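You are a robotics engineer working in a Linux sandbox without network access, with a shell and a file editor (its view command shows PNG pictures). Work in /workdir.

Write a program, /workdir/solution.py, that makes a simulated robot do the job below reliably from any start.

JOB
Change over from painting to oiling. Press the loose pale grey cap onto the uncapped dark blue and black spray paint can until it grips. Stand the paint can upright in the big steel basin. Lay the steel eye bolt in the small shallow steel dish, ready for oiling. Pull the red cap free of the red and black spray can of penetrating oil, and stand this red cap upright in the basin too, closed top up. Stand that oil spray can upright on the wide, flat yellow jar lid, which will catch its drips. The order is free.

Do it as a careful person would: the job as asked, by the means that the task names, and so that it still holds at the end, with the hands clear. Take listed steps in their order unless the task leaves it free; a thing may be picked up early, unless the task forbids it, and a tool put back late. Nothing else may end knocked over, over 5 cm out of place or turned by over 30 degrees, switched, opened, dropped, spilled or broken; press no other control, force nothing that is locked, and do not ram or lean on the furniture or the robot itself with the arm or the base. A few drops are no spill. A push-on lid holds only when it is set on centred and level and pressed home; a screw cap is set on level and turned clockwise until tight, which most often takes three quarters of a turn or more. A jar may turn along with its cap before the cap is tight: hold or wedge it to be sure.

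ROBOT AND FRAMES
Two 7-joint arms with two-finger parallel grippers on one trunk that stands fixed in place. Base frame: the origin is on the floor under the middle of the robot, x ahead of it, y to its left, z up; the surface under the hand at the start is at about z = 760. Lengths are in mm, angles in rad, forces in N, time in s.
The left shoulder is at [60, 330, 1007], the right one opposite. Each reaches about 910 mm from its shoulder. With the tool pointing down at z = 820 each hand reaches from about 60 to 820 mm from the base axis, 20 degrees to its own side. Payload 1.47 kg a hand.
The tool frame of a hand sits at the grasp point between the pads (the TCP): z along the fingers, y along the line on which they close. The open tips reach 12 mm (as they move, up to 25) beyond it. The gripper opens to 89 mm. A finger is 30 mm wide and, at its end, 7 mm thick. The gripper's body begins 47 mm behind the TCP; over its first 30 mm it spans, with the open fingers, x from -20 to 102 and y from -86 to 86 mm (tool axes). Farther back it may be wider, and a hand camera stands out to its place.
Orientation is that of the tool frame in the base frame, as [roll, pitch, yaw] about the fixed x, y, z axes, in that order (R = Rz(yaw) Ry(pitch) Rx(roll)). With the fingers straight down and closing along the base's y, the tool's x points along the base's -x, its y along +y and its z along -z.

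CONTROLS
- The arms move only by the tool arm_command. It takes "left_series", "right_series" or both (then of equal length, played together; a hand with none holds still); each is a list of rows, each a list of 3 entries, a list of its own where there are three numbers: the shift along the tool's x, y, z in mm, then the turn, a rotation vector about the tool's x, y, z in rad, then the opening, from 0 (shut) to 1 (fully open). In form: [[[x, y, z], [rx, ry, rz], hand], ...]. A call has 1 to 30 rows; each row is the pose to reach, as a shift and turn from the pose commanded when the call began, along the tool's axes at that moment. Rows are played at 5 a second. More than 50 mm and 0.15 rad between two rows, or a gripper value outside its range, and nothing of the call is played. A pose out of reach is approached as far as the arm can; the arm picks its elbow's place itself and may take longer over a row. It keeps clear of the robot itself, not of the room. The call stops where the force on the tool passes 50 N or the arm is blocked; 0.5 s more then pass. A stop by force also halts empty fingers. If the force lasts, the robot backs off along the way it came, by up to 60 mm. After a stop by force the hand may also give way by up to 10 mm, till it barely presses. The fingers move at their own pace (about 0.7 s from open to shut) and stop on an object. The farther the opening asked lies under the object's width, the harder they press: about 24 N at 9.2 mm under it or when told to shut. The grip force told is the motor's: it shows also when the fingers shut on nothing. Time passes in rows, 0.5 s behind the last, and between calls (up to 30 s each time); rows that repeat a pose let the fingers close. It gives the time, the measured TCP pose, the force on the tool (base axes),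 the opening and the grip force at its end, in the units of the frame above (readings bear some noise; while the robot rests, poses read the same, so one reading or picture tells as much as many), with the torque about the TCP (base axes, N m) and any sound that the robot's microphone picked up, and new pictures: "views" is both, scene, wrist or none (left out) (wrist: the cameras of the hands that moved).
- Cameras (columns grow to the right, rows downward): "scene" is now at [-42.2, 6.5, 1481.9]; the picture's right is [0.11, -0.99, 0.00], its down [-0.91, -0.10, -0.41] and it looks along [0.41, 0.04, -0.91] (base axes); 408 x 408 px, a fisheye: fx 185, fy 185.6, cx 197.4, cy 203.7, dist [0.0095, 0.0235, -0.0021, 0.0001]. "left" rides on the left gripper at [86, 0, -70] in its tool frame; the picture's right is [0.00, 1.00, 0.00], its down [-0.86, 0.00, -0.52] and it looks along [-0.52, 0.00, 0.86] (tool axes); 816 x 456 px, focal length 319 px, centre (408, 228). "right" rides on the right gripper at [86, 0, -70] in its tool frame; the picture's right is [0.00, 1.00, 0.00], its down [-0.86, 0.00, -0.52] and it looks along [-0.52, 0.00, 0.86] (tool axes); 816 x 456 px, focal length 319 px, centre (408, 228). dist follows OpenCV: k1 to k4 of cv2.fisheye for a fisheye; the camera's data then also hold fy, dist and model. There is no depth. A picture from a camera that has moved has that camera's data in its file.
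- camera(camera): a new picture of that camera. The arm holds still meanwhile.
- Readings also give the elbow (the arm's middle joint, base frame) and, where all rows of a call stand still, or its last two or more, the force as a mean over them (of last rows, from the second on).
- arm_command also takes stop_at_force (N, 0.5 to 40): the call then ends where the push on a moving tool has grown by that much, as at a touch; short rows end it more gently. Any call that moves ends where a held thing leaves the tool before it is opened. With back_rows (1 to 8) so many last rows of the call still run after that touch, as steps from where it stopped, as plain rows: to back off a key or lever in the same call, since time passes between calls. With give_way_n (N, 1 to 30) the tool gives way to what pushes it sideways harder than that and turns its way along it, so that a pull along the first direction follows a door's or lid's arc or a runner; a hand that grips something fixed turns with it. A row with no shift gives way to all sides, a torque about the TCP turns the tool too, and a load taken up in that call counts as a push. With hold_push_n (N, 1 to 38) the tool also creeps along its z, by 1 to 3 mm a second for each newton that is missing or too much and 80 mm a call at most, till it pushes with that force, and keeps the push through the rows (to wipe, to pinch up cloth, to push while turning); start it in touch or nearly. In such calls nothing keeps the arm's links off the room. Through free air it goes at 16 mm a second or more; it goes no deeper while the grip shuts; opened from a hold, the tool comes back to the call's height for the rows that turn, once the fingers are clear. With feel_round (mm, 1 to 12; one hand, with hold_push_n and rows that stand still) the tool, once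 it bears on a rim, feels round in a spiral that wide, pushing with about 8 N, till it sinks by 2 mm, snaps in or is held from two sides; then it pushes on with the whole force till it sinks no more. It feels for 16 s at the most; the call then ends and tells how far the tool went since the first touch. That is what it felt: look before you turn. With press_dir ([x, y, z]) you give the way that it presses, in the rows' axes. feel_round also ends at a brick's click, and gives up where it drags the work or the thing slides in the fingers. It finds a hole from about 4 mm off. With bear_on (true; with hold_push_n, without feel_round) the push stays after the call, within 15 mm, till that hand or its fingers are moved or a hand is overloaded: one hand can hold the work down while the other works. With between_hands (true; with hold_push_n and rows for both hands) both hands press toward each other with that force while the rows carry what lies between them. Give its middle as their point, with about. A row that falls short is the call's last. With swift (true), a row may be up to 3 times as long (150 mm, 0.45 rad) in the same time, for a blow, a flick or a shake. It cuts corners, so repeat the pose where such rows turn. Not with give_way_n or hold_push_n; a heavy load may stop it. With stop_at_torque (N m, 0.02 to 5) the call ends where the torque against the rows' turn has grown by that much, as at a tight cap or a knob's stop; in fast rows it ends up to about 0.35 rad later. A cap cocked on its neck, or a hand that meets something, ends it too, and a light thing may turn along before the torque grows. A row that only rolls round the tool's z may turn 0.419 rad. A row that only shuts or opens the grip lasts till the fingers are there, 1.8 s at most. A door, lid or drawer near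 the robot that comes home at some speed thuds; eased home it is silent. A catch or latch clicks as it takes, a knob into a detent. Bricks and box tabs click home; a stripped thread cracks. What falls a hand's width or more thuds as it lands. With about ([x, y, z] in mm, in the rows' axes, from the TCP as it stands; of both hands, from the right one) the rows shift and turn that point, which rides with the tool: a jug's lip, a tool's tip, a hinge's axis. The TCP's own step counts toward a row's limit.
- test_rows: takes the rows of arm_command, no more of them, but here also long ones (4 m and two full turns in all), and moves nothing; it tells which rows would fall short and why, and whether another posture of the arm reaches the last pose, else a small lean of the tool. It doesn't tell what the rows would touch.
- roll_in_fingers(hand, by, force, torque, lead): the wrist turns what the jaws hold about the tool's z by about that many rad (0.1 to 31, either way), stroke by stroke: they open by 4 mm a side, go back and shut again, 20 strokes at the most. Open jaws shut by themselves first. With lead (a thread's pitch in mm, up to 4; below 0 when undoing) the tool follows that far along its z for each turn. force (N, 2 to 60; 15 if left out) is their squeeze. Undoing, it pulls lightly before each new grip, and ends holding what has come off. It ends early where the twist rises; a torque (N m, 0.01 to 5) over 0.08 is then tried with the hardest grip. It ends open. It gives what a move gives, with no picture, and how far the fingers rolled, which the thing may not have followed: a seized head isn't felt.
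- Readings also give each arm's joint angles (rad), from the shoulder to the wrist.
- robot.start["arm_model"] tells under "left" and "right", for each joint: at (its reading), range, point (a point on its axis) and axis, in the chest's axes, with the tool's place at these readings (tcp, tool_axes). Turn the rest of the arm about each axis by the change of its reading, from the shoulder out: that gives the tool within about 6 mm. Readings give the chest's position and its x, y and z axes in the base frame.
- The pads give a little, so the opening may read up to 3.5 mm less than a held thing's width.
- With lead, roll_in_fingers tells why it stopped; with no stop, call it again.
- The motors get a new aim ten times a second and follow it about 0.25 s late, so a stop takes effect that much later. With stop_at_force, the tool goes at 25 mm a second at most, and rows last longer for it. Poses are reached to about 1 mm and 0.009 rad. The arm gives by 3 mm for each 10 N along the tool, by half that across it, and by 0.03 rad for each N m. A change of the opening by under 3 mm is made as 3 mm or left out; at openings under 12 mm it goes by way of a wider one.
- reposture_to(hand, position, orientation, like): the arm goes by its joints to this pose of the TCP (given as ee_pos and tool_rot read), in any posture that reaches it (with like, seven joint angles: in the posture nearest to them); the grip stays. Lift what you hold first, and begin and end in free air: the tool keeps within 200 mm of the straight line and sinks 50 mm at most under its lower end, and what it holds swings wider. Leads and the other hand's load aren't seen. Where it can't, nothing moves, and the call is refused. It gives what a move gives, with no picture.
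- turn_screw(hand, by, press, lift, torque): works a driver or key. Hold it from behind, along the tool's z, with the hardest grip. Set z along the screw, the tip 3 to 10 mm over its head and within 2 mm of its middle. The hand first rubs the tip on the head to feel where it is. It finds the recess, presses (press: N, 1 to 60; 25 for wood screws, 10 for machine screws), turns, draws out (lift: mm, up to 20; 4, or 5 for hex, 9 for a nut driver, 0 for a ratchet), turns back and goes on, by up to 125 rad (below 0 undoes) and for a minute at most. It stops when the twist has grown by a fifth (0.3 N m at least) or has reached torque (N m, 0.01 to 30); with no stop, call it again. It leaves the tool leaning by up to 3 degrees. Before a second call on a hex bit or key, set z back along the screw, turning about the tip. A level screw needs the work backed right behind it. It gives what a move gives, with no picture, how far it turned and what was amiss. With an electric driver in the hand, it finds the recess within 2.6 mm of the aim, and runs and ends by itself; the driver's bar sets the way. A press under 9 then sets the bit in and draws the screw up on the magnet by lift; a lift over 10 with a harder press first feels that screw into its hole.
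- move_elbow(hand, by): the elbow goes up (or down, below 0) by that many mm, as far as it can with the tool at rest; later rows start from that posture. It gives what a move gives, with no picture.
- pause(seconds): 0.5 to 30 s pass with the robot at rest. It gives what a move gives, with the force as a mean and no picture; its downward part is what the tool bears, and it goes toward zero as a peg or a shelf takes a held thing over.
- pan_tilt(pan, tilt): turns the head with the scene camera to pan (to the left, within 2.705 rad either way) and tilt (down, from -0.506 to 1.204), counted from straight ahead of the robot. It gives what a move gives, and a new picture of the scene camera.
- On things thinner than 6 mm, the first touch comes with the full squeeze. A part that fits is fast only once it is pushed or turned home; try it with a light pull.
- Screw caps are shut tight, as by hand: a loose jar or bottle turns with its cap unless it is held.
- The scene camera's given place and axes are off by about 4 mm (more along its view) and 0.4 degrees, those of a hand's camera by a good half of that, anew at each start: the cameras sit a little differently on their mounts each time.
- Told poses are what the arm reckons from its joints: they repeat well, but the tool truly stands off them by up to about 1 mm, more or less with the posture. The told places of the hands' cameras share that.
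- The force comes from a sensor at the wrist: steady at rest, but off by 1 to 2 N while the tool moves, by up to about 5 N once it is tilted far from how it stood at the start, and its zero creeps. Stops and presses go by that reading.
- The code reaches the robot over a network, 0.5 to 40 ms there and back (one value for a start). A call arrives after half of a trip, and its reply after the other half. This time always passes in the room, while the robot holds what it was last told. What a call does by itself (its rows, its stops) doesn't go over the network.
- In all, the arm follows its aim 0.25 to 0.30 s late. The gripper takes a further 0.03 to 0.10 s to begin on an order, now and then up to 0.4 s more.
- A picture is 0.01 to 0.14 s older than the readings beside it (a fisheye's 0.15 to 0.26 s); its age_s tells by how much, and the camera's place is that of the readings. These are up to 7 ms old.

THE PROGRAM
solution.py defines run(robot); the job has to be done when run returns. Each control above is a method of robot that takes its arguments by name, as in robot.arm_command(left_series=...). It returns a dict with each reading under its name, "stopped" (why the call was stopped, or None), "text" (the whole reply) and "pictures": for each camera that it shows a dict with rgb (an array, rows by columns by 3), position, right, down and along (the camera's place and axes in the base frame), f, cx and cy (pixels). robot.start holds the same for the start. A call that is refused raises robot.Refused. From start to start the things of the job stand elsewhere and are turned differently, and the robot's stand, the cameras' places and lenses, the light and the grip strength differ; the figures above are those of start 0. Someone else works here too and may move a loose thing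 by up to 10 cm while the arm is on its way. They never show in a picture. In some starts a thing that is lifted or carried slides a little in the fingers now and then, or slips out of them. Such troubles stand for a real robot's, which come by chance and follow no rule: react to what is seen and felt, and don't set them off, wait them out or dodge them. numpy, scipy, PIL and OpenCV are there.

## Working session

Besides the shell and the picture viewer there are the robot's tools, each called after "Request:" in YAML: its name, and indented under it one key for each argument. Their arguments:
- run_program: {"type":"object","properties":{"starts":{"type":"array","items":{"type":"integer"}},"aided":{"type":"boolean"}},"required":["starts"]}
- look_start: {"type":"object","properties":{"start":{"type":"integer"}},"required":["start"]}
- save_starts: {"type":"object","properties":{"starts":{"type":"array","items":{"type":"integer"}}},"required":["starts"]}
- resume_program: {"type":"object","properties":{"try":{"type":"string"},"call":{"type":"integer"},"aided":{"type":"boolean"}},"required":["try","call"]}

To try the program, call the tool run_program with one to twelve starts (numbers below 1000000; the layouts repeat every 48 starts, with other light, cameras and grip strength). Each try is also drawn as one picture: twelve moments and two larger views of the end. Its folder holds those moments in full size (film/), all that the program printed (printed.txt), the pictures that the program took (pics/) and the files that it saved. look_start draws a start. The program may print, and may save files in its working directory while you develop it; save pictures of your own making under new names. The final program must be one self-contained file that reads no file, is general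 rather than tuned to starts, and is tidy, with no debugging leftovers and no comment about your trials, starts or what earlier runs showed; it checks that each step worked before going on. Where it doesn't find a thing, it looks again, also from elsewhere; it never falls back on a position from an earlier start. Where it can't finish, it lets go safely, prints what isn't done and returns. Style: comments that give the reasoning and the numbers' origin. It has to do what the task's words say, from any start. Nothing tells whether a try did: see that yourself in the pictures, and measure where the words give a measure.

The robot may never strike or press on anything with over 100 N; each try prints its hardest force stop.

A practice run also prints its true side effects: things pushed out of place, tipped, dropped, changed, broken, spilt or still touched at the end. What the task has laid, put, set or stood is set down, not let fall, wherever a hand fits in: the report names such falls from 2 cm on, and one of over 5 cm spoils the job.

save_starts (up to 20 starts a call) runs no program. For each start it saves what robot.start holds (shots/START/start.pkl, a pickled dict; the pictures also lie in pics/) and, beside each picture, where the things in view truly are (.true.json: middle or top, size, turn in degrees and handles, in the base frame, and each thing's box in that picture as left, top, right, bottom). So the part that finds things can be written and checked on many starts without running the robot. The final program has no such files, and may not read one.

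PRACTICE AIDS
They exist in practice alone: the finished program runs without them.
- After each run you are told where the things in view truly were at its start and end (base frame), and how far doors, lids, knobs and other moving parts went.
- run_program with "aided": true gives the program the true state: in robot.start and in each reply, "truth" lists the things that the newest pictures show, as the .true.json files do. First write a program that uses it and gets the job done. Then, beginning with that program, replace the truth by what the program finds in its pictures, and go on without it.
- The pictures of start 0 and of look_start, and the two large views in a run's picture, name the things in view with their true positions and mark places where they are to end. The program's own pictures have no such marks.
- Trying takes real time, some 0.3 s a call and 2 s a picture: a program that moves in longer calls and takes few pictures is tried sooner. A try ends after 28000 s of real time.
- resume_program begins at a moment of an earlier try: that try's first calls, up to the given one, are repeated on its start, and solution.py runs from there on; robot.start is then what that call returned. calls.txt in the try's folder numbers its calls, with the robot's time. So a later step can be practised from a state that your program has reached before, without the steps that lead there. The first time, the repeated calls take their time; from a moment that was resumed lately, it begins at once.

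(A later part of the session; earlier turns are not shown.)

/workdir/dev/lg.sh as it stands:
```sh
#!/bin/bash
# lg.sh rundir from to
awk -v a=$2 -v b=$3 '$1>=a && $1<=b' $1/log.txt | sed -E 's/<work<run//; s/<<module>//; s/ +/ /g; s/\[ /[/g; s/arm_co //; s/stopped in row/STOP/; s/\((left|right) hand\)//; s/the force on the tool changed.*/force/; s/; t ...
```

Request:
run_program:
  starts: [1,3,6,12,21,32]
  aided: true

```text
start 1: the program ran to its end; ended at 314 s after 217 calls; force stops 0; side effects: none; picture: runs/017_start1/film.png
truly, at the start (base frame, mm): spray can middle [674.0, -56.0, 849.0], turned -114.0 degrees; steel basin middle [520.0, -280.0, 797.0], turned -90.0 degrees; eye bolt middle [533.0, 160.0, 764.0], turned 169.0 degrees; steel parts dish middle [468.0, 502.0, 781.0], turned -143.0 degrees; penetrating oil can middle [630.0, 65.0, 841.0], turned -121.0 degrees; lid middle [630.0, 65.0, 913.0], turned -121.0 degrees; yellow jar lid middle [630.0, 300.0, 768.0], turned -90.0 degrees; lid middle [450.0, -50.0, 786.0], turned -90.0 degrees; pry bar middle [658.0, -388.0, 767.0], turned -162.0 degrees
truly, at the end (base frame, mm): spray can middle [557.0, -261.0, 853.0], turned -129.0 degrees; steel basin middle [520.0, -280.0, 797.0], turned -90.0 degrees; eye bolt middle [471.0, 502.0, 778.0], turned -165.0 degrees; steel parts dish middle [468.0, 502.0, 781.0], turned -143.0 degrees; penetrating oil can middle [629.0, 300.0, 857.0], turned -96.0 degrees; lid middle [483.0, -301.0, 787.0], turned -165.0 degrees; yellow jar lid middle [630.0, 300.0, 768.0], turned -90.0 degrees; lid middle [557.0, -261.0, 937.0], turned -106.0 degrees; parts case latch middle [557.0, 766.0, 810.0], turned to -0.0 degrees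 (shut 0.0, open 90.0)
truly, parts that move: parts case latch turns from 0 (shut) to 90 (open) degrees: -0 at the start, -0 to -0 on the way, -0 at the end; top middle drawer unit drawer slides from 0 (shut) to 455 (open) mm: 0 at the start, 0 to 0 on the way, 0 at the end; green motor shaft turns from 0 (shut) to 360 (open) degrees: -0 at the start, -0 to -0 on the way, -0 at the end; second middle drawer unit drawer slides from 0 (shut) to 455 (open) mm: 0 at the start, 0 to 0 on the way, 0 at the end; blue pliers handle turns from 0 (shut) to 32 (open) degrees: 0 at the start, 0 to 0 on the way, 0 at the end; red pliers handle turns from 0 (shut) to 32 (open) degrees: -0 at the start, -0 to -0 on the way, -0 at the end; third middle drawer unit drawer slides from 0 (shut) to 455 (open) mm: 0 at the start, 0 to 0 on the way, 0 at the end; top left drawer unit drawer slides from 0 (shut) to 455 (open) mm: 0 at the start, 0 to 0 on the way, 0 at the end
Next: pull the red cap off the oil can
Next: stand the oil can on the yellow lid
Next: set the grey cap on the paint can
Next: stand the paint can in the basin
Next: lay the eye bolt in the dish
  the eye bolt slipped from the fingers
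Next: lay the eye bolt in the dish
  the eye bolt slipped from the fingers
Next: lay the eye bolt in the dish
  the eye bolt slipped from the fingers
Next: lay the eye bolt in the dish
The job is done.

start 3: the program ran to its end; ended at 216 s after 150 calls; force stops 0; side effects: none; picture: runs/017_start3/film.png
truly, at the start (base frame, mm): spray can middle [712.0, -92.0, 849.0], turned -150.0 degrees; steel basin middle [620.0, -280.0, 797.0], turned -90.0 degrees; eye bolt middle [599.0, 66.0, 764.0], turned 128.0 degrees; steel parts dish middle [550.0, 346.0, 781.0], turned 57.0 degrees; penetrating oil can middle [703.0, 57.0, 841.0], turned 96.0 degrees; lid middle [703.0, 57.0, 913.0], turned 96.0 degrees; yellow jar lid middle [730.0, 300.0, 768.0], turned -90.0 degrees; lid middle [550.0, -50.0, 786.0], turned -90.0 degrees
truly, at the end (base frame, mm): spray can middle [577.0, -280.0, 853.0], turned -151.0 degrees; steel basin middle [620.0, -280.0, 797.0], turned -90.0 degrees; eye bolt middle [552.0, 345.0, 778.0], turned -180.0 degrees; steel parts dish middle [550.0, 346.0, 781.0], turned 57.0 degrees; penetrating oil can middle [731.0, 300.0, 857.0], turned 121.0 degrees; lid middle [660.0, -280.0, 787.0], turned 21.0 degrees; yellow jar lid middle [730.0, 300.0, 768.0], turned -90.0 degrees; lid middle [577.0, -280.0, 937.0], turned -91.0 degrees
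truly, parts that move: top middle drawer unit drawer slides from 0 (shut) to 455 (open) mm: 0 at the start, 0 to 0 on the way, 0 at the end; second middle drawer unit drawer slides from 0 (shut) to 455 (open) mm: 0 at the start, 0 to 0 on the way, 0 at the end; blue pliers handle turns from 0 (shut) to 32 (open) degrees: 0 at the start, 0 to 0 on the way, 0 at the end; red pliers handle turns from 0 (shut) to 32 (open) degrees: -0 at the start, -0 to -0 on the way, -0 at the end; third middle drawer unit drawer slides from 0 (shut) to 455 (open) mm: 0 at the start, 0 to 0 on the way, 0 at the end; parts case latch turns from 0 (shut) to 90 (open) degrees: -0 at the start, -0 to -0 on the way, -0 at the end; top left drawer unit drawer slides from 0 (shut) to 455 (open) mm: 0 at the start, 0 to 0 on the way, 0 at the end
Next: pull the red cap off the oil can
Next: stand the oil can on the yellow lid
Next: set the grey cap on the paint can
Next: stand the paint can in the basin
Next: lay the eye bolt in the dish
The job is done.

start 6: the program ran to its end; ended at 251 s after 171 calls; force stops 0; side effects: none; picture: runs/017_start6/film.png
truly, at the start (base frame, mm): spray can middle [674.0, 20.0, 849.0], turned 105.0 degrees; steel basin middle [620.0, -280.0, 797.0], turned -90.0 degrees; eye bolt middle [534.0, 214.0, 764.0], turned -6.0 degrees; steel parts dish middle [548.0, 357.0, 781.0], turned 57.0 degrees; penetrating oil can middle [749.0, 119.0, 841.0], turned 74.0 degrees; lid middle [749.0, 119.0, 913.0], turned 74.0 degrees; yellow jar lid middle [730.0, 300.0, 768.0], turned -90.0 degrees; lid middle [550.0, -50.0, 786.0], turned -90.0 degrees
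truly, at the end (base frame, mm): spray can middle [656.0, -256.0, 853.0], turned 86.0 degrees; steel basin middle [620.0, -280.0, 797.0], turned -90.0 degrees; eye bolt middle [550.0, 357.0, 778.0], turned 0.0 degrees; steel parts dish middle [548.0, 357.0, 781.0], turned 57.0 degrees; penetrating oil can middle [731.0, 298.0, 857.0], turned 95.0 degrees; lid middle [584.0, -302.0, 787.0], turned 9.0 degrees; yellow jar lid middle [730.0, 300.0, 768.0], turned -90.0 degrees; lid middle [656.0, -256.0, 937.0], turned -109.0 degrees
truly, parts that move: top middle drawer unit drawer slides from 0 (shut) to 455 (open) mm: 0 at the start, 0 to 0 on the way, 0 at the end; second middle drawer unit drawer slides from 0 (shut) to 455 (open) mm: 0 at the start, 0 to 0 on the way, 0 at the end; blue pliers handle turns from 0 (shut) to 32 (open) degrees: 0 at the start, 0 to 0 on the way, 0 at the end; red pliers handle turns from 0 (shut) to 32 (open) degrees: -0 at the start, -0 to -0 on the way, -0 at the end; third middle drawer unit drawer slides from 0 (shut) to 455 (open) mm: 0 at the start, 0 to 0 on the way, 0 at the end; top left drawer unit drawer slides from 0 (shut) to 455 (open) mm: 0 at the start, 0 to 0 on the way, 0 at the end
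Next: pull the red cap off the oil can
Next: pull the red cap off the oil can
Next: stand the oil can on the yellow lid
Next: set the grey cap on the paint can
Next: stand the paint can in the basin
Next: lay the eye bolt in the dish
The job is done.

start 12: the program ran to its end; ended at 250 s after 173 calls; force stops 0; side effects: none; picture: runs/017_start12/film.png
truly, at the start (base frame, mm): spray can middle [665.0, -9.0, 849.0], turned -15.0 degrees; steel basin middle [520.0, -280.0, 797.0], turned -90.0 degrees; eye bolt middle [512.0, 62.0, 764.0], turned 46.0 degrees; steel parts dish middle [412.0, 333.0, 781.0], turned -61.0 degrees; penetrating oil can middle [635.0, 109.0, 841.0], turned -171.0 degrees; lid middle [635.0, 109.0, 913.0], turned -171.0 degrees; yellow jar lid middle [630.0, 300.0, 768.0], turned -90.0 degrees; lid middle [450.0, -50.0, 786.0], turned -90.0 degrees
truly, at the end (base frame, mm): spray can middle [479.0, -280.0, 853.0], turned -31.0 degrees; steel basin middle [520.0, -280.0, 797.0], turned -90.0 degrees; eye bolt middle [411.0, 332.0, 778.0], turned 0.0 degrees; steel parts dish middle [412.0, 333.0, 781.0], turned -61.0 degrees; penetrating oil can middle [632.0, 299.0, 857.0], turned -171.0 degrees; lid middle [558.0, -279.0, 787.0], turned 102.0 degrees; yellow jar lid middle [630.0, 300.0, 768.0], turned -90.0 degrees; lid middle [479.0, -280.0, 937.0], turned -106.0 degrees; parts case latch middle [557.0, 766.0, 810.0], turned to -0.0 degrees (shut 0.0, open 90.0)
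truly, parts that move: parts case latch turns from 0 (shut) to 90 (open) degrees: -0 at the start, -0 to -0 on the way, -0 at the end; top middle drawer unit drawer slides from 0 (shut) to 455 (open) mm: 0 at the start, 0 to 0 on the way, 0 at the end; green motor shaft turns from 0 (shut) to 360 (open) degrees: -0 at the start, -0 to -0 on the way, -0 at the end; second middle drawer unit drawer slides from 0 (shut) to 455 (open) mm: 0 at the start, 0 to 0 on the way, 0 at the end; blue pliers handle turns from 0 (shut) to 32 (open) degrees: 0 at the start, 0 to 0 on the way, 0 at the end; red pliers handle turns from 0 (shut) to 32 (open) degrees: -0 at the start, -0 to -0 on the way, -0 at the end; third middle drawer unit drawer slides from 0 (shut) to 455 (open) mm: 0 at the start, 0 to 0 on the way, 0 at the end
Next: pull the red cap off the oil can
Next: stand the oil can on the yellow lid
Next: set the grey cap on the paint can
Next: stand the oil can on the yellow lid
Next: stand the paint can in the basin
Next: lay the eye bolt in the dish
The job is done.

start 21: the program ran to its end; ended at 179 s after 119 calls; force stops 0; side effects: none; picture: runs/017_start21/film.png
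truly, at the start (base frame, mm): spray can middle [621.0, 180.0, 849.0], turned -109.0 degrees; steel basin middle [620.0, -230.0, 797.0], turned -90.0 degrees; eye bolt middle [509.0, 267.0, 764.0], turned 172.0 degrees; steel parts dish middle [533.0, 582.0, 781.0], turned 179.0 degrees; penetrating oil can middle [817.0, 173.0, 841.0], turned 172.0 degrees; lid middle [817.0, 173.0, 913.0], turned 172.0 degrees; yellow jar lid middle [730.0, 350.0, 768.0], turned -90.0 degrees; lid middle [550.0, 0.0, 786.0], turned -90.0 degrees
truly, at the end (base frame, mm): spray can middle [619.0, -185.0, 853.0], turned -139.0 degrees; steel basin middle [620.0, -230.0, 797.0], turned -90.0 degrees; eye bolt middle [533.0, 582.0, 778.0], turned -150.0 degrees; steel parts dish middle [533.0, 582.0, 781.0], turned 179.0 degrees; penetrating oil can middle [817.0, 173.0, 841.0], turned 172.0 degrees; lid middle [817.0, 173.0, 913.0], turned 172.0 degrees; yellow jar lid middle [730.0, 350.0, 768.0], turned -90.0 degrees; lid middle [619.0, -185.0, 937.0], turned -105.0 degrees
truly, parts that move: top middle drawer unit drawer slides from 0 (shut) to 455 (open) mm: 0 at the start, 0 to 0 on the way, 0 at the end; second middle drawer unit drawer slides from 0 (shut) to 455 (open) mm: 0 at the start, 0 to 0 on the way, 0 at the end; blue pliers handle turns from 0 (shut) to 32 (open) degrees: 0 at the start, 0 to 0 on the way, 0 at the end; red pliers handle turns from 0 (shut) to 32 (open) degrees: -0 at the start, -0 to -0 on the way, -0 at the end; parts case latch turns from 0 (shut) to 90 (open) degrees: -0 at the start, -0 to -0 on the way, -0 at the end; top left drawer unit drawer slides from 0 (shut) to 455 (open) mm: 0 at the start, 0 to 0 on the way, 0 at the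 end; parts case lid turns from 0 (shut) to 115 (open) degrees: -0 at the start, -0 to -0 on the way, -0 at the end; second left drawer unit drawer slides from 0 (shut) to 455 (open) mm: 0 at the start, 0 to 0 on the way, 0 at the end
Next: pull the red cap off the oil can
  there is no room to hold the oil can from the side
Next: pull the red cap off the oil can
  there is no room to hold the oil can from the side
Next: pull the red cap off the oil can
  there is no room to hold the oil can from the side
Next: pull the red cap off the oil can
  there is no room to hold the oil can from the side
Next: pull the red cap off the oil can
  there is no room to hold the oil can from the side
Next: set the grey cap on the paint can
Next: stand the paint can in the basin
Next: lay the eye bolt in the dish
  the eye bolt slipped from the fingers
Next: lay the eye bolt in the dish
Not done: pull the red cap off the oil can; stand the red cap in the basin; stand the oil can on the yellow lid

start 32: the program ran to its end; ended at 908 s after 730 calls; force stops 0; side effects: none; picture: runs/017_start32/film.png
truly, at the start (base frame, mm): spray can middle [428.0, -170.0, 849.0], turned 17.0 degrees; steel basin middle [370.0, -380.0, 797.0], turned -90.0 degrees; eye bolt middle [226.0, 63.0, 764.0], turned -96.0 degrees; steel parts dish middle [299.0, 326.0, 781.0], turned 18.0 degrees; penetrating oil can middle [632.0, 24.0, 841.0], turned 69.0 degrees; lid middle [632.0, 24.0, 913.0], turned 69.0 degrees; yellow jar lid middle [480.0, 200.0, 768.0], turned -90.0 degrees; lid middle [300.0, -150.0, 786.0], turned -90.0 degrees; pry bar middle [508.0, -488.0, 767.0], turned -162.0 degrees; blue pliers middle [621.0, -378.0, 766.0], turned -159.0 degrees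; red pliers middle [610.0, -430.0, 770.0], turned -179.0 degrees; blue pliers handle middle [636.0, -390.0, 766.0], turned to 0.0 degrees (shut 0.0, open 32.0); red pliers handle middle [618.0, -453.0, 773.0], turned to -0.0 degrees (shut 0.0, open 32.0); brown rag middle [667.0, -151.0, 774.0], its own corners [[600.0, -57.0, 761.0], [596.0, -208.0, 761.0], [714.0, -202.0, 761.0], [747.0, -135.0, 761.0]], 45% lying open; plastic jar middle [765.0, -383.0, 850.0], turned -90.0 degrees; small screwdriver middle [742.0, -202.0, 765.0], turned 64.0 degrees
truly, at the end (base frame, mm): spray can middle [412.0, -375.0, 853.0], turned -59.0 degrees; steel basin middle [370.0, -380.0, 797.0], turned -90.0 degrees; eye bolt middle [300.0, 326.0, 778.0], turned 0.0 degrees; steel parts dish middle [299.0, 326.0, 781.0], turned 18.0 degrees; penetrating oil can middle [481.0, 200.0, 857.0], turned 81.0 degrees; lid middle [334.0, -406.0, 787.0], turned 23.0 degrees; yellow jar lid middle [480.0, 200.0, 768.0], turned -90.0 degrees; lid middle [412.0, -375.0, 937.0], turned -153.0 degrees; parts case latch middle [407.0, 666.0, 810.0], turned to -0.0 degrees (shut 0.0, open 90.0); pry bar middle [508.0, -488.0, 767.0], turned -162.0 degrees; parts case lid middle [444.0, 750.0, 825.0], turned to -0.0 degrees (shut 0.0, open 115.0); hex nut middle [483.0, 678.0, 767.0], turned -90.0 degrees; red pliers handle middle [618.0, -453.0, 773.0], turned to -0.0 degrees (shut 0.0, open 32.0); hex nut middle [514.0, 699.0, 767.0], turned -70.0 degrees; parts case middle [443.0, 748.0, 790.0], turned -24.0 degrees; red pliers middle [610.0, -430.0, 770.0], turned -179.0 degrees
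truly, parts that move: blue pliers handle turns from 0 (shut) to 32 (open) degrees: 0 at the start, 0 to 0 on the way, 0 at the end; red pliers handle turns from 0 (shut) to 32 (open) degrees: -0 at the start, -0 to -0 on the way, -0 at the end; parts case latch turns from 0 (shut) to 90 (open) degrees: -0 at the start, -0 to -0 on the way, -0 at the end; parts case lid turns from 0 (shut) to 115 (open) degrees: -0 at the start, -0 to -0 on the way, -0 at the end; green motor shaft turns from 0 (shut) to 360 (open) degrees: -0 at the start, -0 to -0 on the way, -0 at the end; top middle drawer unit drawer slides from 0 (shut) to 455 (open) mm: 0 at the start, 0 to 0 on the way, 0 at the end; second middle drawer unit drawer slides from 0 (shut) to 455 (open) mm: 0 at the start, 0 to 0 on the way, 0 at the end; second left drawer unit drawer slides from 0 (shut) to 455 (open) mm: 0 at the start, 0 to 0 on the way, 0 at the end
Next: pull the red cap off the oil can
Next: stand the oil can on the yellow lid
Next: set the grey cap on the paint can
Next: stand the paint can in the basin
  the red cap has moved
Next: stand the paint can in the basin
Next: stand the paint can in the basin
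Next: stand the paint can in the basin
Next: stand the paint can in the basin
Next: stand the paint can in the basin
Next: stand the paint can in the basin
Next: stand the paint can in the basin
Next: stand the paint can in the basin
Next: stand the paint can in the basin
Next: stand the paint can in the basin
Next: stand the paint can in the basin
Next: stand the paint can in the basin
Next: stand the paint can in the basin
Next: stand the paint can in the basin
  the grey cap came off by itself
  the grey cap slipped from the fingers
Next: press the grey cap home
Next: stand the paint can in the basin
Next: stand the paint can in the basin
  there is no place for the capped paint can
Next: lay the eye bolt in the dish
Next: stand the paint can in the basin
Next: stand the paint can in the basin
  the grey cap came off by itself
Next: set the grey cap on the paint can
Next: stand the paint can in the basin
Next: stand the paint can in the basin
Next: stand the paint can in the basin
  there is no place for the capped paint can
Next: stand the paint can in the basin
Next: stand the paint can in the basin
Next: stand the paint can in the basin
Next: stand the paint can in the basin
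  the red cap has moved
The job is done.
```

```bash
cd /workdir && grep -E " V0|##|FIND" runs/017_start32/log.txt | sed -n '18,30p;44,62p' | cut -c1-220; echo; grep -E " V0|##|FIND" runs/017_start12/log.txt | sed -n '24,44p' | cut -c1-220
```

```text
32 V009 cpu0.2 dish=0.42/0.7 yello=0.60/1.0 oil c=0.42/0.4 | ERR dish:0 yellow lid:2 oil can:2 
36 V010 cpu0.2 basin=0.70/0.9 oil c=0.43/0.3 paint=0.44/1.0 grey =0.63/0.4 | ERR basin:1 paint can:2 
36   FIND eye bolt 750 10 ('eye bolt', array([226.5,  87.8, 764. ]), array([-0.1, -1. ,  0. ])) 0.51
36 ## Next: pull the red cap off the oil can
40 V011 cpu0.2 basin=0.63/0.8 oil c=0.53/1.0 paint=0.40/1.0 grey =0.59/1.0 eye b=0.65/1.0 | ERR basin:4 oil can:3 paint can:5 eye bolt:4 
42 V012 cpu0.3 yello=0.52/0.3 oil c=0.51/1.0 paint=0.43/0.8 grey =0.51/1.0 eye b=0.12/0.6 | ERR oil can:3 paint can:3 
44 V013 cpu0.1 oil c=0.60/1.0 paint=0.49/0.7 grey =0.51/1.0 | ERR oil can:3 paint can:3 
48 V014 cpu0.2 yello=0.62/0.6 oil c=0.57/0.5 paint=0.60/0.2 grey =0.65/0.4 eye b=0.40/1.0 | ERR yellow lid:2 oil can:2 eye bolt:3 
58 V015 cpu0.1  | ERR LOAD [ 1.9 -1.7 -1.3] tilt 0.2 
60 V016 cpu0.2 paint=0.46/0.3 grey =0.46/0.3 eye b=0.46/0.8 | ERR paint can:1 eye bolt:0 LOAD [ 1.9 -1.8 -1. ] tilt 0.3 
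62 V017 cpu0.2 basin=0.34/0.5 grey =0.66/1.0 | ERR basin:3 grey cap:2 LOAD [ 1.8 -1.5 -1.2] tilt 0.2 
64 V018 cpu0.2 basin=0.28/0.5 grey =0.50/0.3 | ERR basin:3 LOAD [ 1.3 -2.2 -1.2] tilt 0.2 
68 V019 cpu0.1  | ERR LOAD [ 2.1 -1.8 -1. ] tilt 0.2 
109 V031 cpu0.1 paint=0.46/0.2 grey =0.65/0.9 | ERR grey cap:2 
113 V032 cpu0.2 basin=0.55/0.6 paint=0.55/1.0 red c=0.68/0.4 eye b=0.39/1.0 | ERR basin:6 paint can:2 eye bolt:1 red cap:3 LOAD [-1.3  0.2  0.6] tilt 0.1 
115 V033 cpu0.2 basin=0.69/0.4 paint=0.48/0.4 eye b=0.40/1.0 | ERR basin:6 paint can:2 eye bolt:1 LOAD [-1.4  0.9  0.6] tilt 0.2 
122 V034 cpu0.1 basin=0.46/0.8 paint=0.51/1.0 red c=0.61/0.4 eye b=0.39/1.0 | ERR basin:4 paint can:2 eye bolt:2 red cap:1 
122 ## Next: stand the paint can in the basin
125 V035 cpu0.1 basin=0.47/0.8 paint=0.60/1.0 red c=0.42/0.4 eye b=0.40/1.0 | ERR basin:3 paint can:1 eye bolt:2 red cap:8 
127 V036 cpu0.1 basin=0.43/0.7 paint=0.52/1.0 red c=0.37/0.4 eye b=0.39/1.0 | ERR basin:3 paint can:1 eye bolt:1 red cap:29 
127 ##   the red cap has moved
127 ## Next: stand the paint can in the basin
130 V037 cpu0.2 basin=0.46/0.8 yello=0.48/0.2 paint=0.58/1.0 red c=0.36/0.5 eye b=0.41/1.0 | ERR basin:3 paint can:1 eye bolt:1 red cap:25 
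132 V038 cpu0.2 basin=0.46/0.7 paint=0.52/1.0 red c=0.38/0.4 eye b=0.40/1.0 | ERR basin:3 paint can:1 eye bolt:0 red cap:27 
136 V039 cpu0.2 basin=0.61/0.2 paint=0.47/0.9 eye b=0.35/1.0 | ERR paint can:1 eye bolt:3 
140 V040 cpu0.1 dish=0.45/0.3 yello=0.62/0.8 oil c=0.55/0.6 | ERR yellow lid:1 oil can:3 LOAD [-0.4  0.6  0.1] tilt 0.2 
144 V041 cpu0.1 yello=0.64/0.8 oil c=0.52/0.4 | ERR yellow lid:1 oil can:3 LOAD [ 0.1 -0.4  0.3] tilt 0.2 
147 V042 cpu0.2 dish=0.49/0.7 yello=0.67/0.8 oil c=0.48/1.0 paint=0.61/1.0 | ERR dish:2 yellow lid:2 oil can:2 paint can:1 
147 ## Next: stand the paint can in the basin
152 V043 cpu0.2 basin=0.69/0.4 yello=0.70/0.8 paint=0.64/1.0 red c=0.57/0.3 eye b=0.51/1.0 | ERR basin:3 yellow lid:3 eye bolt:2 paint can:1 
154 V044 cpu0.2 yello=0.66/0.6 paint=0.51/1.0 eye b=0.48/0.9 | ERR yellow lid:3 eye bolt:1 paint can:2 
157 V045 cpu0.1 paint=0.52/0.9 | ERR paint can:2 

52 V015 cpu0.2 yello=0.71/0.8 oil c=0.62/1.0 paint=0.48/1.0 grey =0.57/0.5 eye b=0.47/0.6 | ERR yellow lid:2 oil can:1 paint can:1 grey cap:4 eye bolt:3 
55 V016 cpu0.1 yello=0.70/0.6 oil c=0.41/0.9 paint=0.56/0.4 | ERR yellow lid:2 oil can:2 paint can:2 
59 V017 cpu0.1 yello=0.59/0.6 eye b=0.57/1.0 | ERR yellow lid:1 eye bolt:3 LOAD [-1.7 -0.1 -0.7] tilt 0.0 
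63 V018 cpu0.1 yello=0.58/0.6 eye b=0.58/1.0 | ERR yellow lid:0 eye bolt:3 LOAD [-1.7 -0.2 -0.3] tilt 0.1 
66 V019 cpu0.2 dish=0.49/0.8 yello=0.57/0.3 oil c=0.55/1.0 paint=0.52/0.2 grey =0.48/0.5 eye b=0.49/1.0 | ERR dish:2 yellow lid:0 grey cap:4 eye bolt:3 oil can:1 
66 ## Next: set the grey cap on the paint can
70 V020 cpu0.2 basin=0.45/0.7 red c=0.60/1.0 grey =0.73/1.0 eye b=0.51/1.0 | ERR basin:7 grey cap:1 eye bolt:1 red cap:2 
72 V021 cpu0.2 basin=0.41/0.3 red c=0.58/0.5 grey =0.62/1.0 eye b=0.52/0.7 | ERR grey cap:1 eye bolt:1 red cap:2 
74 V022 cpu0.1 grey =0.60/1.0 eye b=0.52/0.6 | ERR grey cap:1 eye bolt:1 
78 V023 cpu0.1 grey =0.66/0.9 eye b=0.61/0.6 | ERR grey cap:2 eye bolt:1 
83 V024 cpu0.2 dish=0.43/0.2 yello=0.64/0.6 paint=0.56/1.0 red c=0.50/0.2 eye b=0.47/0.7 | ERR yellow lid:2 paint can:1 eye bolt:2 LOAD [-1.7  0.2 -0.1] tilt 0.0 
85 V025 cpu0.2 dish=0.43/0.3 yello=0.57/0.8 oil c=0.35/0.3 paint=0.46/0.3 | ERR dish:3 yellow lid:1 paint can:2 oil can:17 LOAD [-1.1 -0.2  0. ] tilt 0.0 
93 V026 cpu0.2 basin=0.72/0.3 dish=0.43/0.5 yello=0.60/0.8 oil c=0.55/0.3 paint=0.60/1.0 red c=0.37/0.2 eye b=0.49/1.0 | ERR dish:3 yellow lid:2 paint can:1 eye bolt:2 
93 ## Next: stand the oil can on the yellow lid
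98 V027 cpu0.2 dish=0.53/0.8 yello=0.46/0.3 oil c=0.54/1.0 paint=0.56/0.4 eye b=0.58/0.9 | ERR dish:2 yellow lid:0 paint can:1 eye bolt:3 oil can:1 
100 V028 cpu0.2 dish=0.55/0.5 yello=0.60/0.4 oil c=0.65/1.0 paint=0.49/0.3 eye b=0.55/1.0 | ERR dish:3 yellow lid:0 eye bolt:3 oil can:0 
104 V029 cpu0.2 yello=0.59/0.6 oil c=0.39/0.9 eye b=0.54/0.8 | ERR yellow lid:1 eye bolt:3 oil can:2 
111 V030 cpu0.1 yello=0.59/0.6 eye b=0.60/0.9 | ERR yellow lid:0 eye bolt:3 LOAD [-1.6 -0.4 -0.7] tilt 0.0 
114 V031 cpu0.2 dish=0.48/0.8 yello=0.61/0.3 oil c=0.56/1.0 paint=0.55/0.3 eye b=0.58/1.0 | ERR dish:2 yellow lid:0 paint can:1 eye bolt:3 oil can:1 
114 ## Next: stand the paint can in the basin
120 V032 cpu0.2 basin=0.71/0.3 dish=0.43/0.5 yello=0.59/0.8 oil c=0.57/0.3 paint=0.56/1.0 red c=0.53/0.3 eye b=0.49/1.0 | ERR dish:3 yellow lid:1 paint can:1 eye bolt:2 
```

```bash
cd /workdir && grep -n "came off" runs/017_start32/log.txt; n=$(grep "came off" runs/017_start32/log.txt | head -1 | cut -d' ' -f1); dev/lg.sh runs/017_start32 $((n-5)) $((n+36)) 200 | grep -v camera;  n=$(grep "came off" runs/017_start32/log.txt | tail -1 | cut -d' ' -f1); dev/lg.sh runs/017_start32 $((n-3)) $((n+14)) 200 | grep -v camera
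```

```text
537:390 ##   the grey cap came off by itself
720:525 ##   the grey cap came off by itself
385 V116 cpu0.2 yello=0.66/0.5 paint=0.53/1.0 eye b=0.23/0.4 | ERR yellow lid:2 eye bolt:9 paint can:1 
386 t477.4 l 1 move<approach<take<transfer [534.7 9. 987.6] [-0. 20. -30.] F [-0.1 0. 0.1] gap 88.8 0.1 - 
387 t480.2 l 11 feel<approach<take<transfer [550.1 0.7 938.6] [-0. 20. -30.] F [0. 0.1 0.3] gap 88.8 0.1 - 
388 V117 cpu0.1 paint=0.50/0.9 | ERR paint can:1 
389 t481.5 l 1 set_opening<close_on<take<transfer [549.9 0.5 938.8] [-0. 20. -30.] F [-0.7 -0.5 0.6] gap 64.8 28.1 - 
390 t482.5 l 2 move<take<transfer<bring_nearer [549.9 -0.5 968.3] [-0. 20. -30.] F [-0.8 -0.6 1.6] gap 64.8 27.5 capped paint can 
390 ## the grey cap came off by itself
391 t484.1 l 16 move<bring<set_down<<lambda> [516.4 16.3 998.8] [-0. 20. -30.] F [0. -0.3 0. ] gap 54.0 0.0 grey cap STOP 6 : the held thing left the tool
391 ## the grey cap slipped from the fingers
392 t485.3 l 1 set_opening<attempt<empty_hands<attempt [516.6 16.9 998.4] [-0. 20. -30.] F [0. -0.1 0.1] gap 88.8 0.1 - 
393 t487.8 l pause 0 attempt<empty_hands<attempt [516.6 16.9 998.4] [-0. 20. -30.] F [0. 0. 0.3] gap 88.8 0.0 - 
394 t490.0 l 8 move<travel<survey<attempt [499.5 220.6 1139.5] [-0. 35. 0.] F [0. -0.4 0.2] gap 88.8 0.1 - 
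395 FIND paint can 130.0 1 ('capped paint can', array([547.5, -5. , 760. ]), array([0., 0., 1.])) 0.71
395 V118 cpu0.3 dish=0.55/0.8 yello=0.66/0.6 oil c=0.57/1.0 paint=0.31/1.0 | ERR dish:2 yellow lid:1 oil can:2 paint can:1 
396 t491.2 l 1 move<park<travel<survey [500.5 219.8 1140.2] [0. 30. 0.] F [-0.2 0.1 -0.2] gap 88.8 0.0 - 
397 t492.9 l repost 0 reposture<park<travel<survey<attempt [419.8 520.3 1139.9] [0. 30. 0.] F [-0.2 -0.4 0. ] gap 88.8 0.1 - 
398 t495.1 r 8 move<travel<survey<attempt [500.8 -219.7 1139.9] [0. 35. -0.] F [-0.5 -0.6 -0.1] gap 88.8 0.1 - 
399 V119 cpu0.2 basin=0.83/0.5 dish=0.46/0.3 yello=0.69/0.6 oil c=0.54/0.6 paint=0.55/1.0 red c=0.53/0.5 | ERR basin:1 yellow lid:1 red cap:24 oil can:2 paint can:1 
399 ## Next: press the grey cap home
400 t497.3 r 7 move<travel<approach<press_cap_home [517.9 -19.7 1029.5] [0. 20. 30.] F [-0.9 0.2 0.5] gap 88.8 0.1 - 
401 t498.1 r 1 move<approach<press_cap_home<attempt [518.4 -20.9 1028.6] [0. 20. 30.] F [-0.6 0.1 0.6] gap 88.8 0.0 - 
402 V120 cpu0.1 dish=0.51/0.5 yello=0.63/0.8 oil c=0.48/1.0 paint=0.61/1.0 | ERR dish:1 yellow lid:2 oil can:2 paint can:1 
403 t499.8 r 1 move<approach<press_cap_home<attempt [528.8 -14. 995.9] [0. 20. 30.] F [-0.5 -0.2 0.7] gap 88.8 0.1 - 
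404 V121 cpu0.1 dish=0.48/0.3 yello=0.65/0.8 oil c=0.52/0.7 paint=0.53/1.0 | ERR dish:1 yellow lid:1 oil can:2 paint can:1 
405 t501.6 r 1 move<approach<press_cap_home<attempt [532. -12.6 988.5] [0. 20. 30.] F [-0.7 -0.5 0.3] gap 88.8 0.1 - 
406 t504.4 r 11 feel<approach<press_cap_home<attempt [547.3 -3.5 939.4] [0. 20. 30.] F [-0.5 -0.1 0.3] gap 88.8 0.1 - 
407 V122 cpu0.1 yello=0.64/0.8 oil c=0.54/0.3 paint=0.46/0.9 | ERR yellow lid:1 oil can:3 paint can:1 
408 t505.7 r 3 move<press_cap_home<attempt<work [519.3 -20. 1028.7] [0. 20. 30.] F [-0.4 -0.4 0.3] gap 88.8 0.0 - 
409 t507.1 r 1 set_opening<press_cap_home<attempt<work [519.1 -19.7 1028.9] [0. 20. 30.] F [-0.5 0. 0.3] gap 24.4 0.0 - 
410 t508.1 r 2 move<press_cap_home<attempt<work [550.9 -1.1 1002.7] [0. 20. 30.] F [-0.5 0.3 0.6] gap 24.4 0.1 - 
411 t513.6 r 22 feel<press_cap_home<attempt<work [553.9 0.9 987. ] [-0. 21. 30.] F [-1.4 -0.7 2.2] gap 24.4 0.1 - STOP 22 : force
412 t514.6 r 2 move<press_cap_home<attempt<work [551.2 -0.6 1037.2] [0. 20. 30.] F [-0.5 -0.2 0.4] gap 24.4 0.1 - 
412 ## Next: stand the paint can in the basin
413 t516.8 r 3 move<park<travel<approach [552.8 -3. 1139.1] [0. 30. 30.] F [0.1 -1.5 0.2] gap 88.8 0.1 - 
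414 t519.2 r repost 0 reposture<park<travel<approach<take [419.7 -520.1 1139.9] [-0. 30. -0.] F [-0.6 -0.2 0.5] gap 88.8 0.1 - 
415 t522.8 l 14 move<travel<approach<take [519.8 12.1 1027.3] [-0. 20. -30.] F [0. 0.2 0.2] gap 88.8 0.0 - 
416 t523.6 l 1 move<approach<take<transfer [520.1 12.8 1027.4] [-0. 20. -30.] F [-0.1 0.1 0.2] gap 88.8 0.1 - 
417 V123 cpu0.2 basin=0.69/0.3 yello=0.69/0.6 paint=0.64/1.0 red c=0.45/0.4 eye b=0.47/1.0 | ERR basin:1 yellow lid:3 eye bolt:3 red cap:23 paint can:1 
418 t525.3 l 1 move<approach<take<transfer [529.9 7. 994.6] [-0. 20. -30.] F [0. 0.3 0. ] gap 88.8 0.0 - 
419 V124 cpu0.2 yello=0.67/0.5 paint=0.52/1.0 eye b=0.17/0.4 | ERR yellow lid:3 paint can:1 
420 t526.4 l 1 move<approach<take<transfer [532.4 5.3 987.4] [-0. 20. -30.] F [-0.2 -0.1 0.2] gap 88.8 0.1 - 
421 t529.2 l 11 feel<approach<take<transfer [548.5 -2.7 938.3] [-0. 20. -30.] F [-0.3 0.3 0.2] gap 88.8 0.0 - 
422 V125 cpu0.1 paint=0.50/0.9 | ERR paint can:1 
423 t530.5 l 1 set_opening<close_on<take<transfer [548.3 -2.9 938.6] [-0. 20. -30.] F [-0.4 -0.5 0.4] gap 64.8 28.2 - 
424 t531.5 l 2 move<take<transfer<bring_nearer [548.8 -2.5 966.3] [-0. 20. -30.] F [0.1 -0.1 -4.3] gap 64.8 28.2 capped paint can 
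425 t533.6 l 7 move<bring<set_down<transfer [551. 59. 965.8] [-0. 20. -30.] F [0. -0.2 -4. ] gap 64.8 28.0 capped paint can 
426 V126 cpu0.1 | ERR LOAD [-0.8 -0.9 -1. ] tilt 0.1 
522 t652.9 l 11 feel<approach<take<transfer [550.1 62.6 938.9] [-0. 20. -30.] F [-0.3 0.2 0.4] gap 88.3 0.1 - 
523 V155 cpu0.1 paint=0.54/0.9 | ERR paint can:2 
524 t654.2 l 1 set_opening<close_on<take<transfer [550.2 62.6 939. ] [-0. 20. -30.] F [-0.1 0.2 0.4] gap 65.2 27.8 - 
525 t655.1 l 2 move<take<transfer<bring_nearer [550.2 62.7 967.1] [-0. 20. -30.] F [0.1 0. -0.1] gap 65.2 27.7 capped paint can 
525 ## the grey cap came off by itself
526 t659.5 l 18 move<bring<set_down<<lambda> [431.4 29.4 959.3] [-0. 20. -30.] F [-0.1 0.1 0.2] gap 65.2 27.8 grey cap 
527 V156 cpu0.1 yello=0.71/0.5 oil c=0.45/1.0 paint=0.52/1.0 | ERR yellow lid:3 oil can:2 paint can:2 LOAD [-1.4 -0.1 0.7] tilt 0.1 
528 t660.5 l 1 move<lower<set_down<<lambda> [431.7 29.6 959.6] [-0. 20. -30.] F [0. 0. 0.] gap 65.2 28.0 grey cap 
529 t661.3 l 1 move<lower<set_down<<lambda> [429.6 28.9 959.4] [-0. 20. -30.] F [0.1 0.1 0.1] gap 65.2 27.8 grey cap 
530 t662.0 l 1 move<lower<set_down<<lambda> [430.4 30.5 959.5] [-0. 20. -30.] F [-0.1 -0.2 0.4] gap 65.2 27.8 grey cap 
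531 t667.0 l 22 feel<lower<set_down<<lambda> [430.8 30.3 850.4] [-0. 20. -30.] F [0. 0.1 0.2] gap 65.2 28.4 grey cap 
532 t669.6 l 10 feel<lower<set_down<<lambda> [431.2 30.3 801.2] [-0. 20. -30.] F [0.1 0.2 0.3] gap 65.2 28.0 grey cap 
533 t671.7 l 11 feel<lower<set_down<<lambda> [431.3 29.6 790.7] [-0. 20. -30.] F [-0.2 0.4 1.2] gap 65.2 28.1 grey cap STOP 8 : force
534 V157 cpu0.1 yello=0.52/0.3 paint=0.49/0.3 | ERR yellow lid:3 paint can:2 LOAD [-1.5 -0.2 0.3] tilt 0.1 
535 t672.8 l 1 set_opening<release<set_down<<lambda> [430.8 30.4 790.9] [-0. 20. -30.] F [-0.1 0.1 0.5] gap 88.8 0.0 - 
536 t674.0 l 3 move<release<set_down<<lambda> [402.3 47.2 879.4] [-0. 21. -30.] F [0. 0.1 0.3] gap 88.8 0.0 - 
537 V158 cpu0.1 yello=0.67/0.6 oil c=0.42/0.3 paint=0.56/0.3 grey =0.72/1.0 | ERR yellow lid:3 oil can:11 grey cap:1 
537 ## Next: set the grey cap on the paint can
538 t676.6 l 7 move<travel<approach<take [405.6 51.8 1001.5] [0. 20. -45.] F [0.2 -0.1 0.3] gap 88.8 0.1 - 
539 V159 cpu0.2 dish=0.41/0.3 yello=0.69/0.7 oil c=0.48/0.8 paint=0.47/1.0 grey =0.77/1.0 eye b=0.36/0.7 | ERR yellow lid:3 oil can:3 eye bolt:3 paint can:2 grey cap:2 
```

```bash
cd /workdir && grep -n "heard" runs/017_start32/log.txt | sed -E 's/ +/ /g' | cut -c1-210; grep -E "^(36[89]|37[0-9]|38[0-2]) t" runs/017_start32/log.txt | grep -v camera| sed -E 's/ +/ /g' | cut -c1-170; sed -n '389,391p;411p' runs/017_start32/calls.txt | cut -c1-400; ls runs/017_start32
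```

```text
77:52 t106.7 r arm_co 20 pull_cap<uncap_oil_can<attempt<work [630.6 24.4 959.2] [-0. 10. 75.] F [-0.1 0. 0.3] gap 65.5 27.6 - ['heard: pop'] 
165:119 t204.7 r arm_co 16 cap_paint_can<attempt<work<run [ 427.4 -169.6 937.2] [ 0. 11. 30.] F [ 0. -0.6 0.7] gap 65.2 27.8 grey cap ['heard: snap'] stopped in row 9 (right hand): the force on the tool changed
692:505 t637.8 l arm_co 7 move<bring<set_down<transfer [550.5 59.5 968.4] [ -0. 20. -30.] F [ 0.3 -0.4 0.2] gap 66.5 0.7 capped paint can ['heard: pop'] 
762:557 t700.6 l arm_co 16 cap_paint_can<attempt<work<run [550.7 61.6 937.2] [ -0. 20. -30.] F [ 0.1 0.6 -0.1] gap 65.5 27.7 grey cap ['heard: snap'] stopped in row 9 (left hand): the force on the tool changed 
368 t460.2 l arm_co 11 feel<approach<take<transfer [548.7 60.9 938.7] [ -0. 20. -30.] F [-0.3 0.3 0. ] gap 88.8 0.0 - 
370 t461.7 l arm_co 1 set_opening<close_on<take<transfer [548.9 61.3 939. ] [ -0. 20. -30.] F [0.2 1.2 1.1] gap 64.8 27.7 - 
371 t462.9 l arm_co 2 move<take<transfer<bring_nearer [548.1 61.2 966.7] [ -0. 20. -30.] F [ 0.1 0.2 -4. ] gap 64.8 28.2 capped paint can 
372 t465.0 l arm_co 7 move<bring<set_down<transfer [549.5 -0.1 966.8] [ -0. 20. -30.] F [ 0.2 0.3 -3.9] gap 64.8 27.9 capped paint can 
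374 t466.0 l arm_co 1 move<lower<set_down<transfer [549.1 -0.2 966.8] [ -0. 20. -30.] F [ 0.1 0.3 -3.7] gap 64.8 28.3 capped paint can 
375 t467.4 l arm_co 4 feel<lower<set_down<transfer [549.1 -0.7 949.1] [ -0. 20. -30.] F [-0.3 0.1 -4.1] gap 64.8 27.8 capped paint can 
376 t469.4 l arm_co 11 feel<lower<set_down<transfer [548.8 0.1 939.1] [ -0. 20. -30.] F [ 0.2 0.2 -2.6] gap 64.8 28.0 capped paint can stopped in row 7 (left hand): the f
378 t470.5 l arm_co 1 set_opening<release<set_down<transfer [549.2 -0.3 939.1] [ -0. 20. -30.] F [-0.1 0.2 0.1] gap 88.8 0.0 - 
379 t471.6 l arm_co 3 move<release<set_down<transfer [ 521. 17.6 1027.6] [ -0. 20. -30.] F [ 0.2 0.2 -0.4] gap 88.8 0.1 - 
381 t473.7 l arm_co 1 move<travel<approach<take [ 521.2 15.9 1028.2] [ -0. 20. -30.] F [-0.2 0.1 0. ] gap 88.8 0.0 - 
382 t474.4 l arm_co 1 move<approach<take<transfer [ 521.2 15.9 1028.1] [ -0. 20. -30.] F [ 0. -0.2 -0.1] gap 88.8 0.0 - 
389 481.5 s arm_command
390 482.5 s arm_command
391 484.1 s arm_command
411 513.6 s arm_command
calls.txt
film
film.png
log.txt
pics
printed.txt
solution.py
v001.pkl
v001.png
v002.pkl
v002.png
v003.pkl
v003.png
v004.pkl
v004.png
v005.pkl
v005.png
v006.pkl
v006.png
v007.pkl
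v007.png
v008.pkl
v008.png
v009.pkl
v009.png
v010.pkl
v010.png
v011.pkl
v011.png
v012.pkl
v012.png
v013.pkl
v013.png
v014.pkl
v014.png
v015.pkl
v015.png
v016.pkl
v016.png
v017.pkl
v017.png
v018.pkl
v018.png
v019.pkl
v019.png
v020.pkl
v020.png
v021.pkl
v021.png
v022.pkl
v022.png
v023.pkl
v023.png
v024.pkl
v024.png
v025.pkl
v025.png
v026.pkl
v026.png
v027.pkl
v027.png
v028.pkl
v028.png
v029.pkl
v029.png
v030.pkl
v030.png
v031.pkl
v031.png
v032.pkl
v032.png
v033.pkl
v033.png
v034.pkl
v034.png
v035.pkl
v035.png
v036.pkl
v036.png
v037.pkl
v037.png
v038.pkl
v038.png
v039.pkl
v039.png
v040.pkl
v040.png
v041.pkl
v041.png
v042.pkl
v042.png
v043.pkl
v043.png
v044.pkl
v044.png
v045.pkl
v045.png
v046.pkl
v046.png
v047.pkl
v047.png
v048.pkl
v048.png
v049.pkl
v049.png
v050.pkl
v050.png
v051.pkl
v051.png
v052.pkl
v052.png
v053.pkl
v053.png
v054.pkl
v054.png
v055.pkl
v055.png
v056.pkl
v056.png
v057.pkl
v057.png
v058.pkl
v058.png
v059.pkl
v059.png
v060.pkl
v060.png
v061.pkl
v061.png
v062.pkl
v062.png
v063.pkl
v063.png
v064.pkl
v064.png
v065.pkl
v065.png
v066.pkl
v066.png
v067.pkl
v067.png
v068.pkl
v068.png
v069.pkl
v069.png
v070.pkl
v070.png
v071.pkl
v071.png
v072.pkl
v072.png
v073.pkl
v073.png
v074.pkl
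v074.png
v075.pkl
v075.png
v076.pkl
v076.png
v077.pkl
v077.png
v078.pkl
v078.png
v079.pkl
v079.png
v080.pkl
v080.png
v081.pkl
v081.png
v082.pkl
v082.png
v083.pkl
v083.png
v084.pkl
v084.png
v085.pkl
v085.png
v086.pkl
v086.png
v087.pkl
v087.png
v088.pkl
v088.png
v089.pkl
v089.png
v090.pkl
v090.png
v091.pkl
v091.png
v092.pkl
v092.png
v093.pkl
v093.png
v094.pkl
v094.png
v095.pkl
v095.png
v096.pkl
v096.png
v097.pkl
v097.png
v098.pkl
v098.png
v099.pkl
v099.png
v100.pkl
v100.png
v101.pkl
v101.png
v102.pkl
v102.png
v103.pkl
v103.png
v104.pkl
v104.png
v105.pkl
v105.png
v106.pkl
v106.png
v107.pkl
v107.png
v108.pkl
v108.png
v109.pkl
v109.png
v110.pkl
v110.png
v111.pkl
v111.png
v112.pkl
v112.png
v113.pkl
v113.png
v114.pkl
v114.png
v115.pkl
v115.png
v116.pkl
v116.png
v117.pkl
v117.png
v118.pkl
v118.png
v119.pkl
v119.png
v120.pkl
v120.png
v121.pkl
v121.png
v122.pkl
v122.png
v123.pkl
v123.png
v124.pkl
v124.png
v125.pkl
v125.png
v126.pkl
v126.png
v127.pkl
v127.png
v128.pkl
v128.png
v129.pkl
v129.png
v130.pkl
v130.png
v131.pkl
v131.png
v132.pkl
v132.png
v133.pkl
v133.png
v134.pkl
v134.png
v135.pkl
v135.png
v136.pkl
v136.png
v137.pkl
v137.png
v138.pkl
v138.png
v139.pkl
v139.png
v140.pkl
v140.png
v141.pkl
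v141.png
v142.pkl
v142.png
v143.pkl
v143.png
v144.pkl
v144.png
v145.pkl
v145.png
v146.pkl
v146.png
v147.pkl
v147.png
v148.pkl
v148.png
v149.pkl
v149.png
v150.pkl
v150.png
v151.pkl
v151.png
v152.pkl
v152.png
v153.pkl
v153.png
v154.pkl
v154.png
v155.pkl
v155.png
v156.pkl
v156.png
v157.pkl
v157.png
v158.pkl
v158.png
v159.pkl
v159.png
v160.pkl
v160.png
v161.pkl
v161.png
v162.pkl
v162.png
v163.pkl
v163.png
v164.pkl
v164.png
v165.pkl
v165.png
v166.pkl
v166.png
v167.pkl
v167.png
v168.pkl
v168.png
v169.pkl
v169.png
v170.pkl
v170.png
v171.pkl
v171.png
v172.pkl
v172.png
v173.pkl
v173.png
v174.pkl
v174.png
v175.pkl
v175.png
v176.pkl
v176.png
v177.pkl
v177.png
v178.pkl
v178.png
v179.pkl
v179.png
v180.pkl
v180.png
v181.pkl
v181.png
v182.pkl
v182.png
v183.pkl
v183.png
v184.pkl
v184.png
v185.pkl
v185.png
v186.pkl
v186.png
v187.pkl
v187.png
v188.pkl
v188.png
v189.pkl
v189.png
v190.pkl
v190.png
v191.pkl
v191.png
v192.pkl
v192.png
v193.pkl
v193.png
v194.pkl
v194.png
v195.pkl
v195.png
v196.pkl
v196.png
v197.pkl
v197.png
v198.pkl
v198.png
v199.pkl
v199.png
v200.pkl
v200.png
v201.pkl
v201.png
v202.pkl
v202.png
v203.pkl
v203.png
v204.pkl
v204.png
v205.pkl
v205.png
v206.pkl
v206.png
v207.pkl
v207.png
v208.pkl
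v208.png
v209.pkl
v209.png
v210.pkl
v210.png
v211.pkl
v211.png
v212.pkl
v212.png
v213.pkl
v213.png
v214.pkl
v214.png
v215.pkl
v215.png
v216.pkl
v216.png
```

```bash
cd /workdir && dev/lg.sh runs/017_start32 502 516 190 | grep -v camera; grep -h "slipped" -B4 runs/017_start1/log.txt | grep -v camera | sed -E 's/ +/ /g; s/; the commanded.*//' | cut -c1-200
```

```text
502 V149 cpu0.1 paint=0.52/1.0 | ERR paint can:1 
503 t634.7 l 1 set_opening<close_on<take<transfer [548.4 -0.7 939.4] [0. 20. -30.] F [0.2 0.8 0.5] gap 65.5 28.1 - 
504 t635.7 l 2 move<take<transfer<bring_nearer [547.7 -1.3 967. ] [0. 20. -30.] F [0. 0.3 -4.3] gap 65.5 27.6 capped paint can 
505 t637.8 l 7 move<bring<set_down<transfer [550.5 59.5 968.4] [-0. 20. -30.] F [0.3 -0.4 0.2] gap 66.5 0.7 capped paint can ['heard: pop'] 
506 V150 cpu0.1 | ERR LOAD [11.3 2.1 -27.3] tilt 0.1 
507 t638.8 l 1 move<lower<set_down<transfer [550. 59.5 968.2] [0. 20. -30.] F [0.1 0. 0.3] gap 65.5 27.8 capped paint can 
508 t639.7 l 1 move<lower<set_down<transfer [550.8 59.9 968.2] [0. 20. -30.] F [-0.1 0.1 0.2] gap 65.5 27.7 capped paint can 
509 t641.1 l 4 feel<lower<set_down<transfer [551.7 60.6 960.3] [-0. 20. -30.] F [-0.1 0.1 1.4] gap 65.5 28.2 capped paint can STOP 4 : force
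510 t642.1 l 17 feel<lower<set_down<transfer [551.2 60.5 960.3] [-0. 20. -30.] F [0. 0.3 1.1] gap 65.5 27.6 capped paint can STOP 3 : force
511 V151 cpu0.1 | ERR LOAD [8. 1.4 -19.9] tilt 0.1 
512 t643.4 l 1 set_opening<release<set_down<transfer [551.2 60.5 960.3] [-0. 20. -30.] F [-0.1 0. 0.2] gap 88.3 0.2 - 
513 t644.6 l 3 move<release<set_down<transfer [522.6 76.7 1048.8] [0. 21. -30.] F [0.1 0.4 0.4] gap 88.3 0.1 - 
514 V152 cpu0.2 dish=0.46/0.3 yello=0.66/0.8 oil c=0.47/0.7 paint=0.58/1.0 eye b=0.22/0.5 | ERR yellow lid:2 oil can:2 eye bolt:4 paint can:2 
514 ## Next: stand the paint can in the basin
515 t646.6 l 1 move<travel<approach<take [520.6 78.2 1027.8] [-0. 20. -30.] F [-0.1 0.6 0.7] gap 88.3 0.0 - 
516 t647.4 l 1 move<approach<take<transfer [520.6 78.3 1027.9] [-0. 20. -30.] F [0.2 0.2 0.4] gap 88.3 0.0 - 
128 t190.6 l arm_co 7 feel<approach<take<transfer [521.9 162.6 785.1] [ 0. 0. -11.] F [-0.4 -0.5 0.8] gap 25.6 0.0 - stopped in row 7 (left hand): the force on the tool changed by as much as was asked
129 t191.4 l arm_co 1 move<approach<take<transfer [521.7 162.8 786. ] [ 0. 0. -11.] F [-0.4 -0.7 0.6] gap 25.6 0.0 - 
130 t192.3 l arm_co 1 set_opening<close_on<take<transfer [521.7 162.8 786. ] [ 0. 0. -11.] F [-0.5 -0.8 0.5] gap 7.7 28.0 - 
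131 t193.5 l arm_co 2 move<take<transfer<lay_in_dish [522.3 163. 813.9] [ 0. 0. -11.] F [-0.5 -0.4 -0.1] gap 0.0 22.6 eye bolt stopped in row 2 (left hand): the held thing left the tool
131 ## the eye bolt slipped from the fingers
--
150 t221.6 l arm_co 7 feel<approach<take<transfer [511.6 165.3 785. ] [-0. -0. -6.] F [-0.7 -0.2 0.7] gap 25.6 0.1 - stopped in row 7 (left hand): the force on the tool changed by as much as was asked
151 t222.3 l arm_co 1 move<approach<take<transfer [511.5 166.5 785.9] [-0. 0. -6.] F [-0.4 -0.8 0.5] gap 25.6 0.1 - 
152 t223.3 l arm_co 1 set_opening<close_on<take<transfer [511.5 166.4 785.8] [-0. 0. -6.] F [-0.3 -0.9 0.4] gap 7.7 28.0 - 
153 t224.7 l arm_co 2 move<take<transfer<lay_in_dish [511.1 165.7 813.7] [-0. 0. -6.] F [-0.7 -0.1 0.2] gap 0.0 22.3 eye bolt stopped in row 2 (left hand): the held thing left the tool
153 ## the eye bolt slipped from the fingers
--
173 t253.4 l arm_co 1 move<approach<take<transfer [505. 168. 785.9] [ 0. -0. -8.] F [-0.4 -0.5 0.1] gap 25.6 0.3 - 
174 t254.4 l arm_co 1 set_opening<close_on<take<transfer [505.1 168. 785.8] [ 0. -0. -8.] F [-0.5 -0.7 0.1] gap 7.7 28.0 - 
175 t255.4 l arm_co 2 move<take<transfer<lay_in_dish [504.8 168.7 813.3] [ 0. -0. -8.] F [ 0. -0.9 -0.4] gap 7.7 27.7 eye bolt 
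176 t257.0 l arm_co 15 move<bring<set_down<transfer [456.5 212.2 813.5] [ 0. 0. -5.] F [-0.1 -0.9 0.1] gap 0.0 23.0 eye bolt stopped in row 6 (left hand): the held thing left the tool
176 ## the eye bolt slipped from the fingers
```

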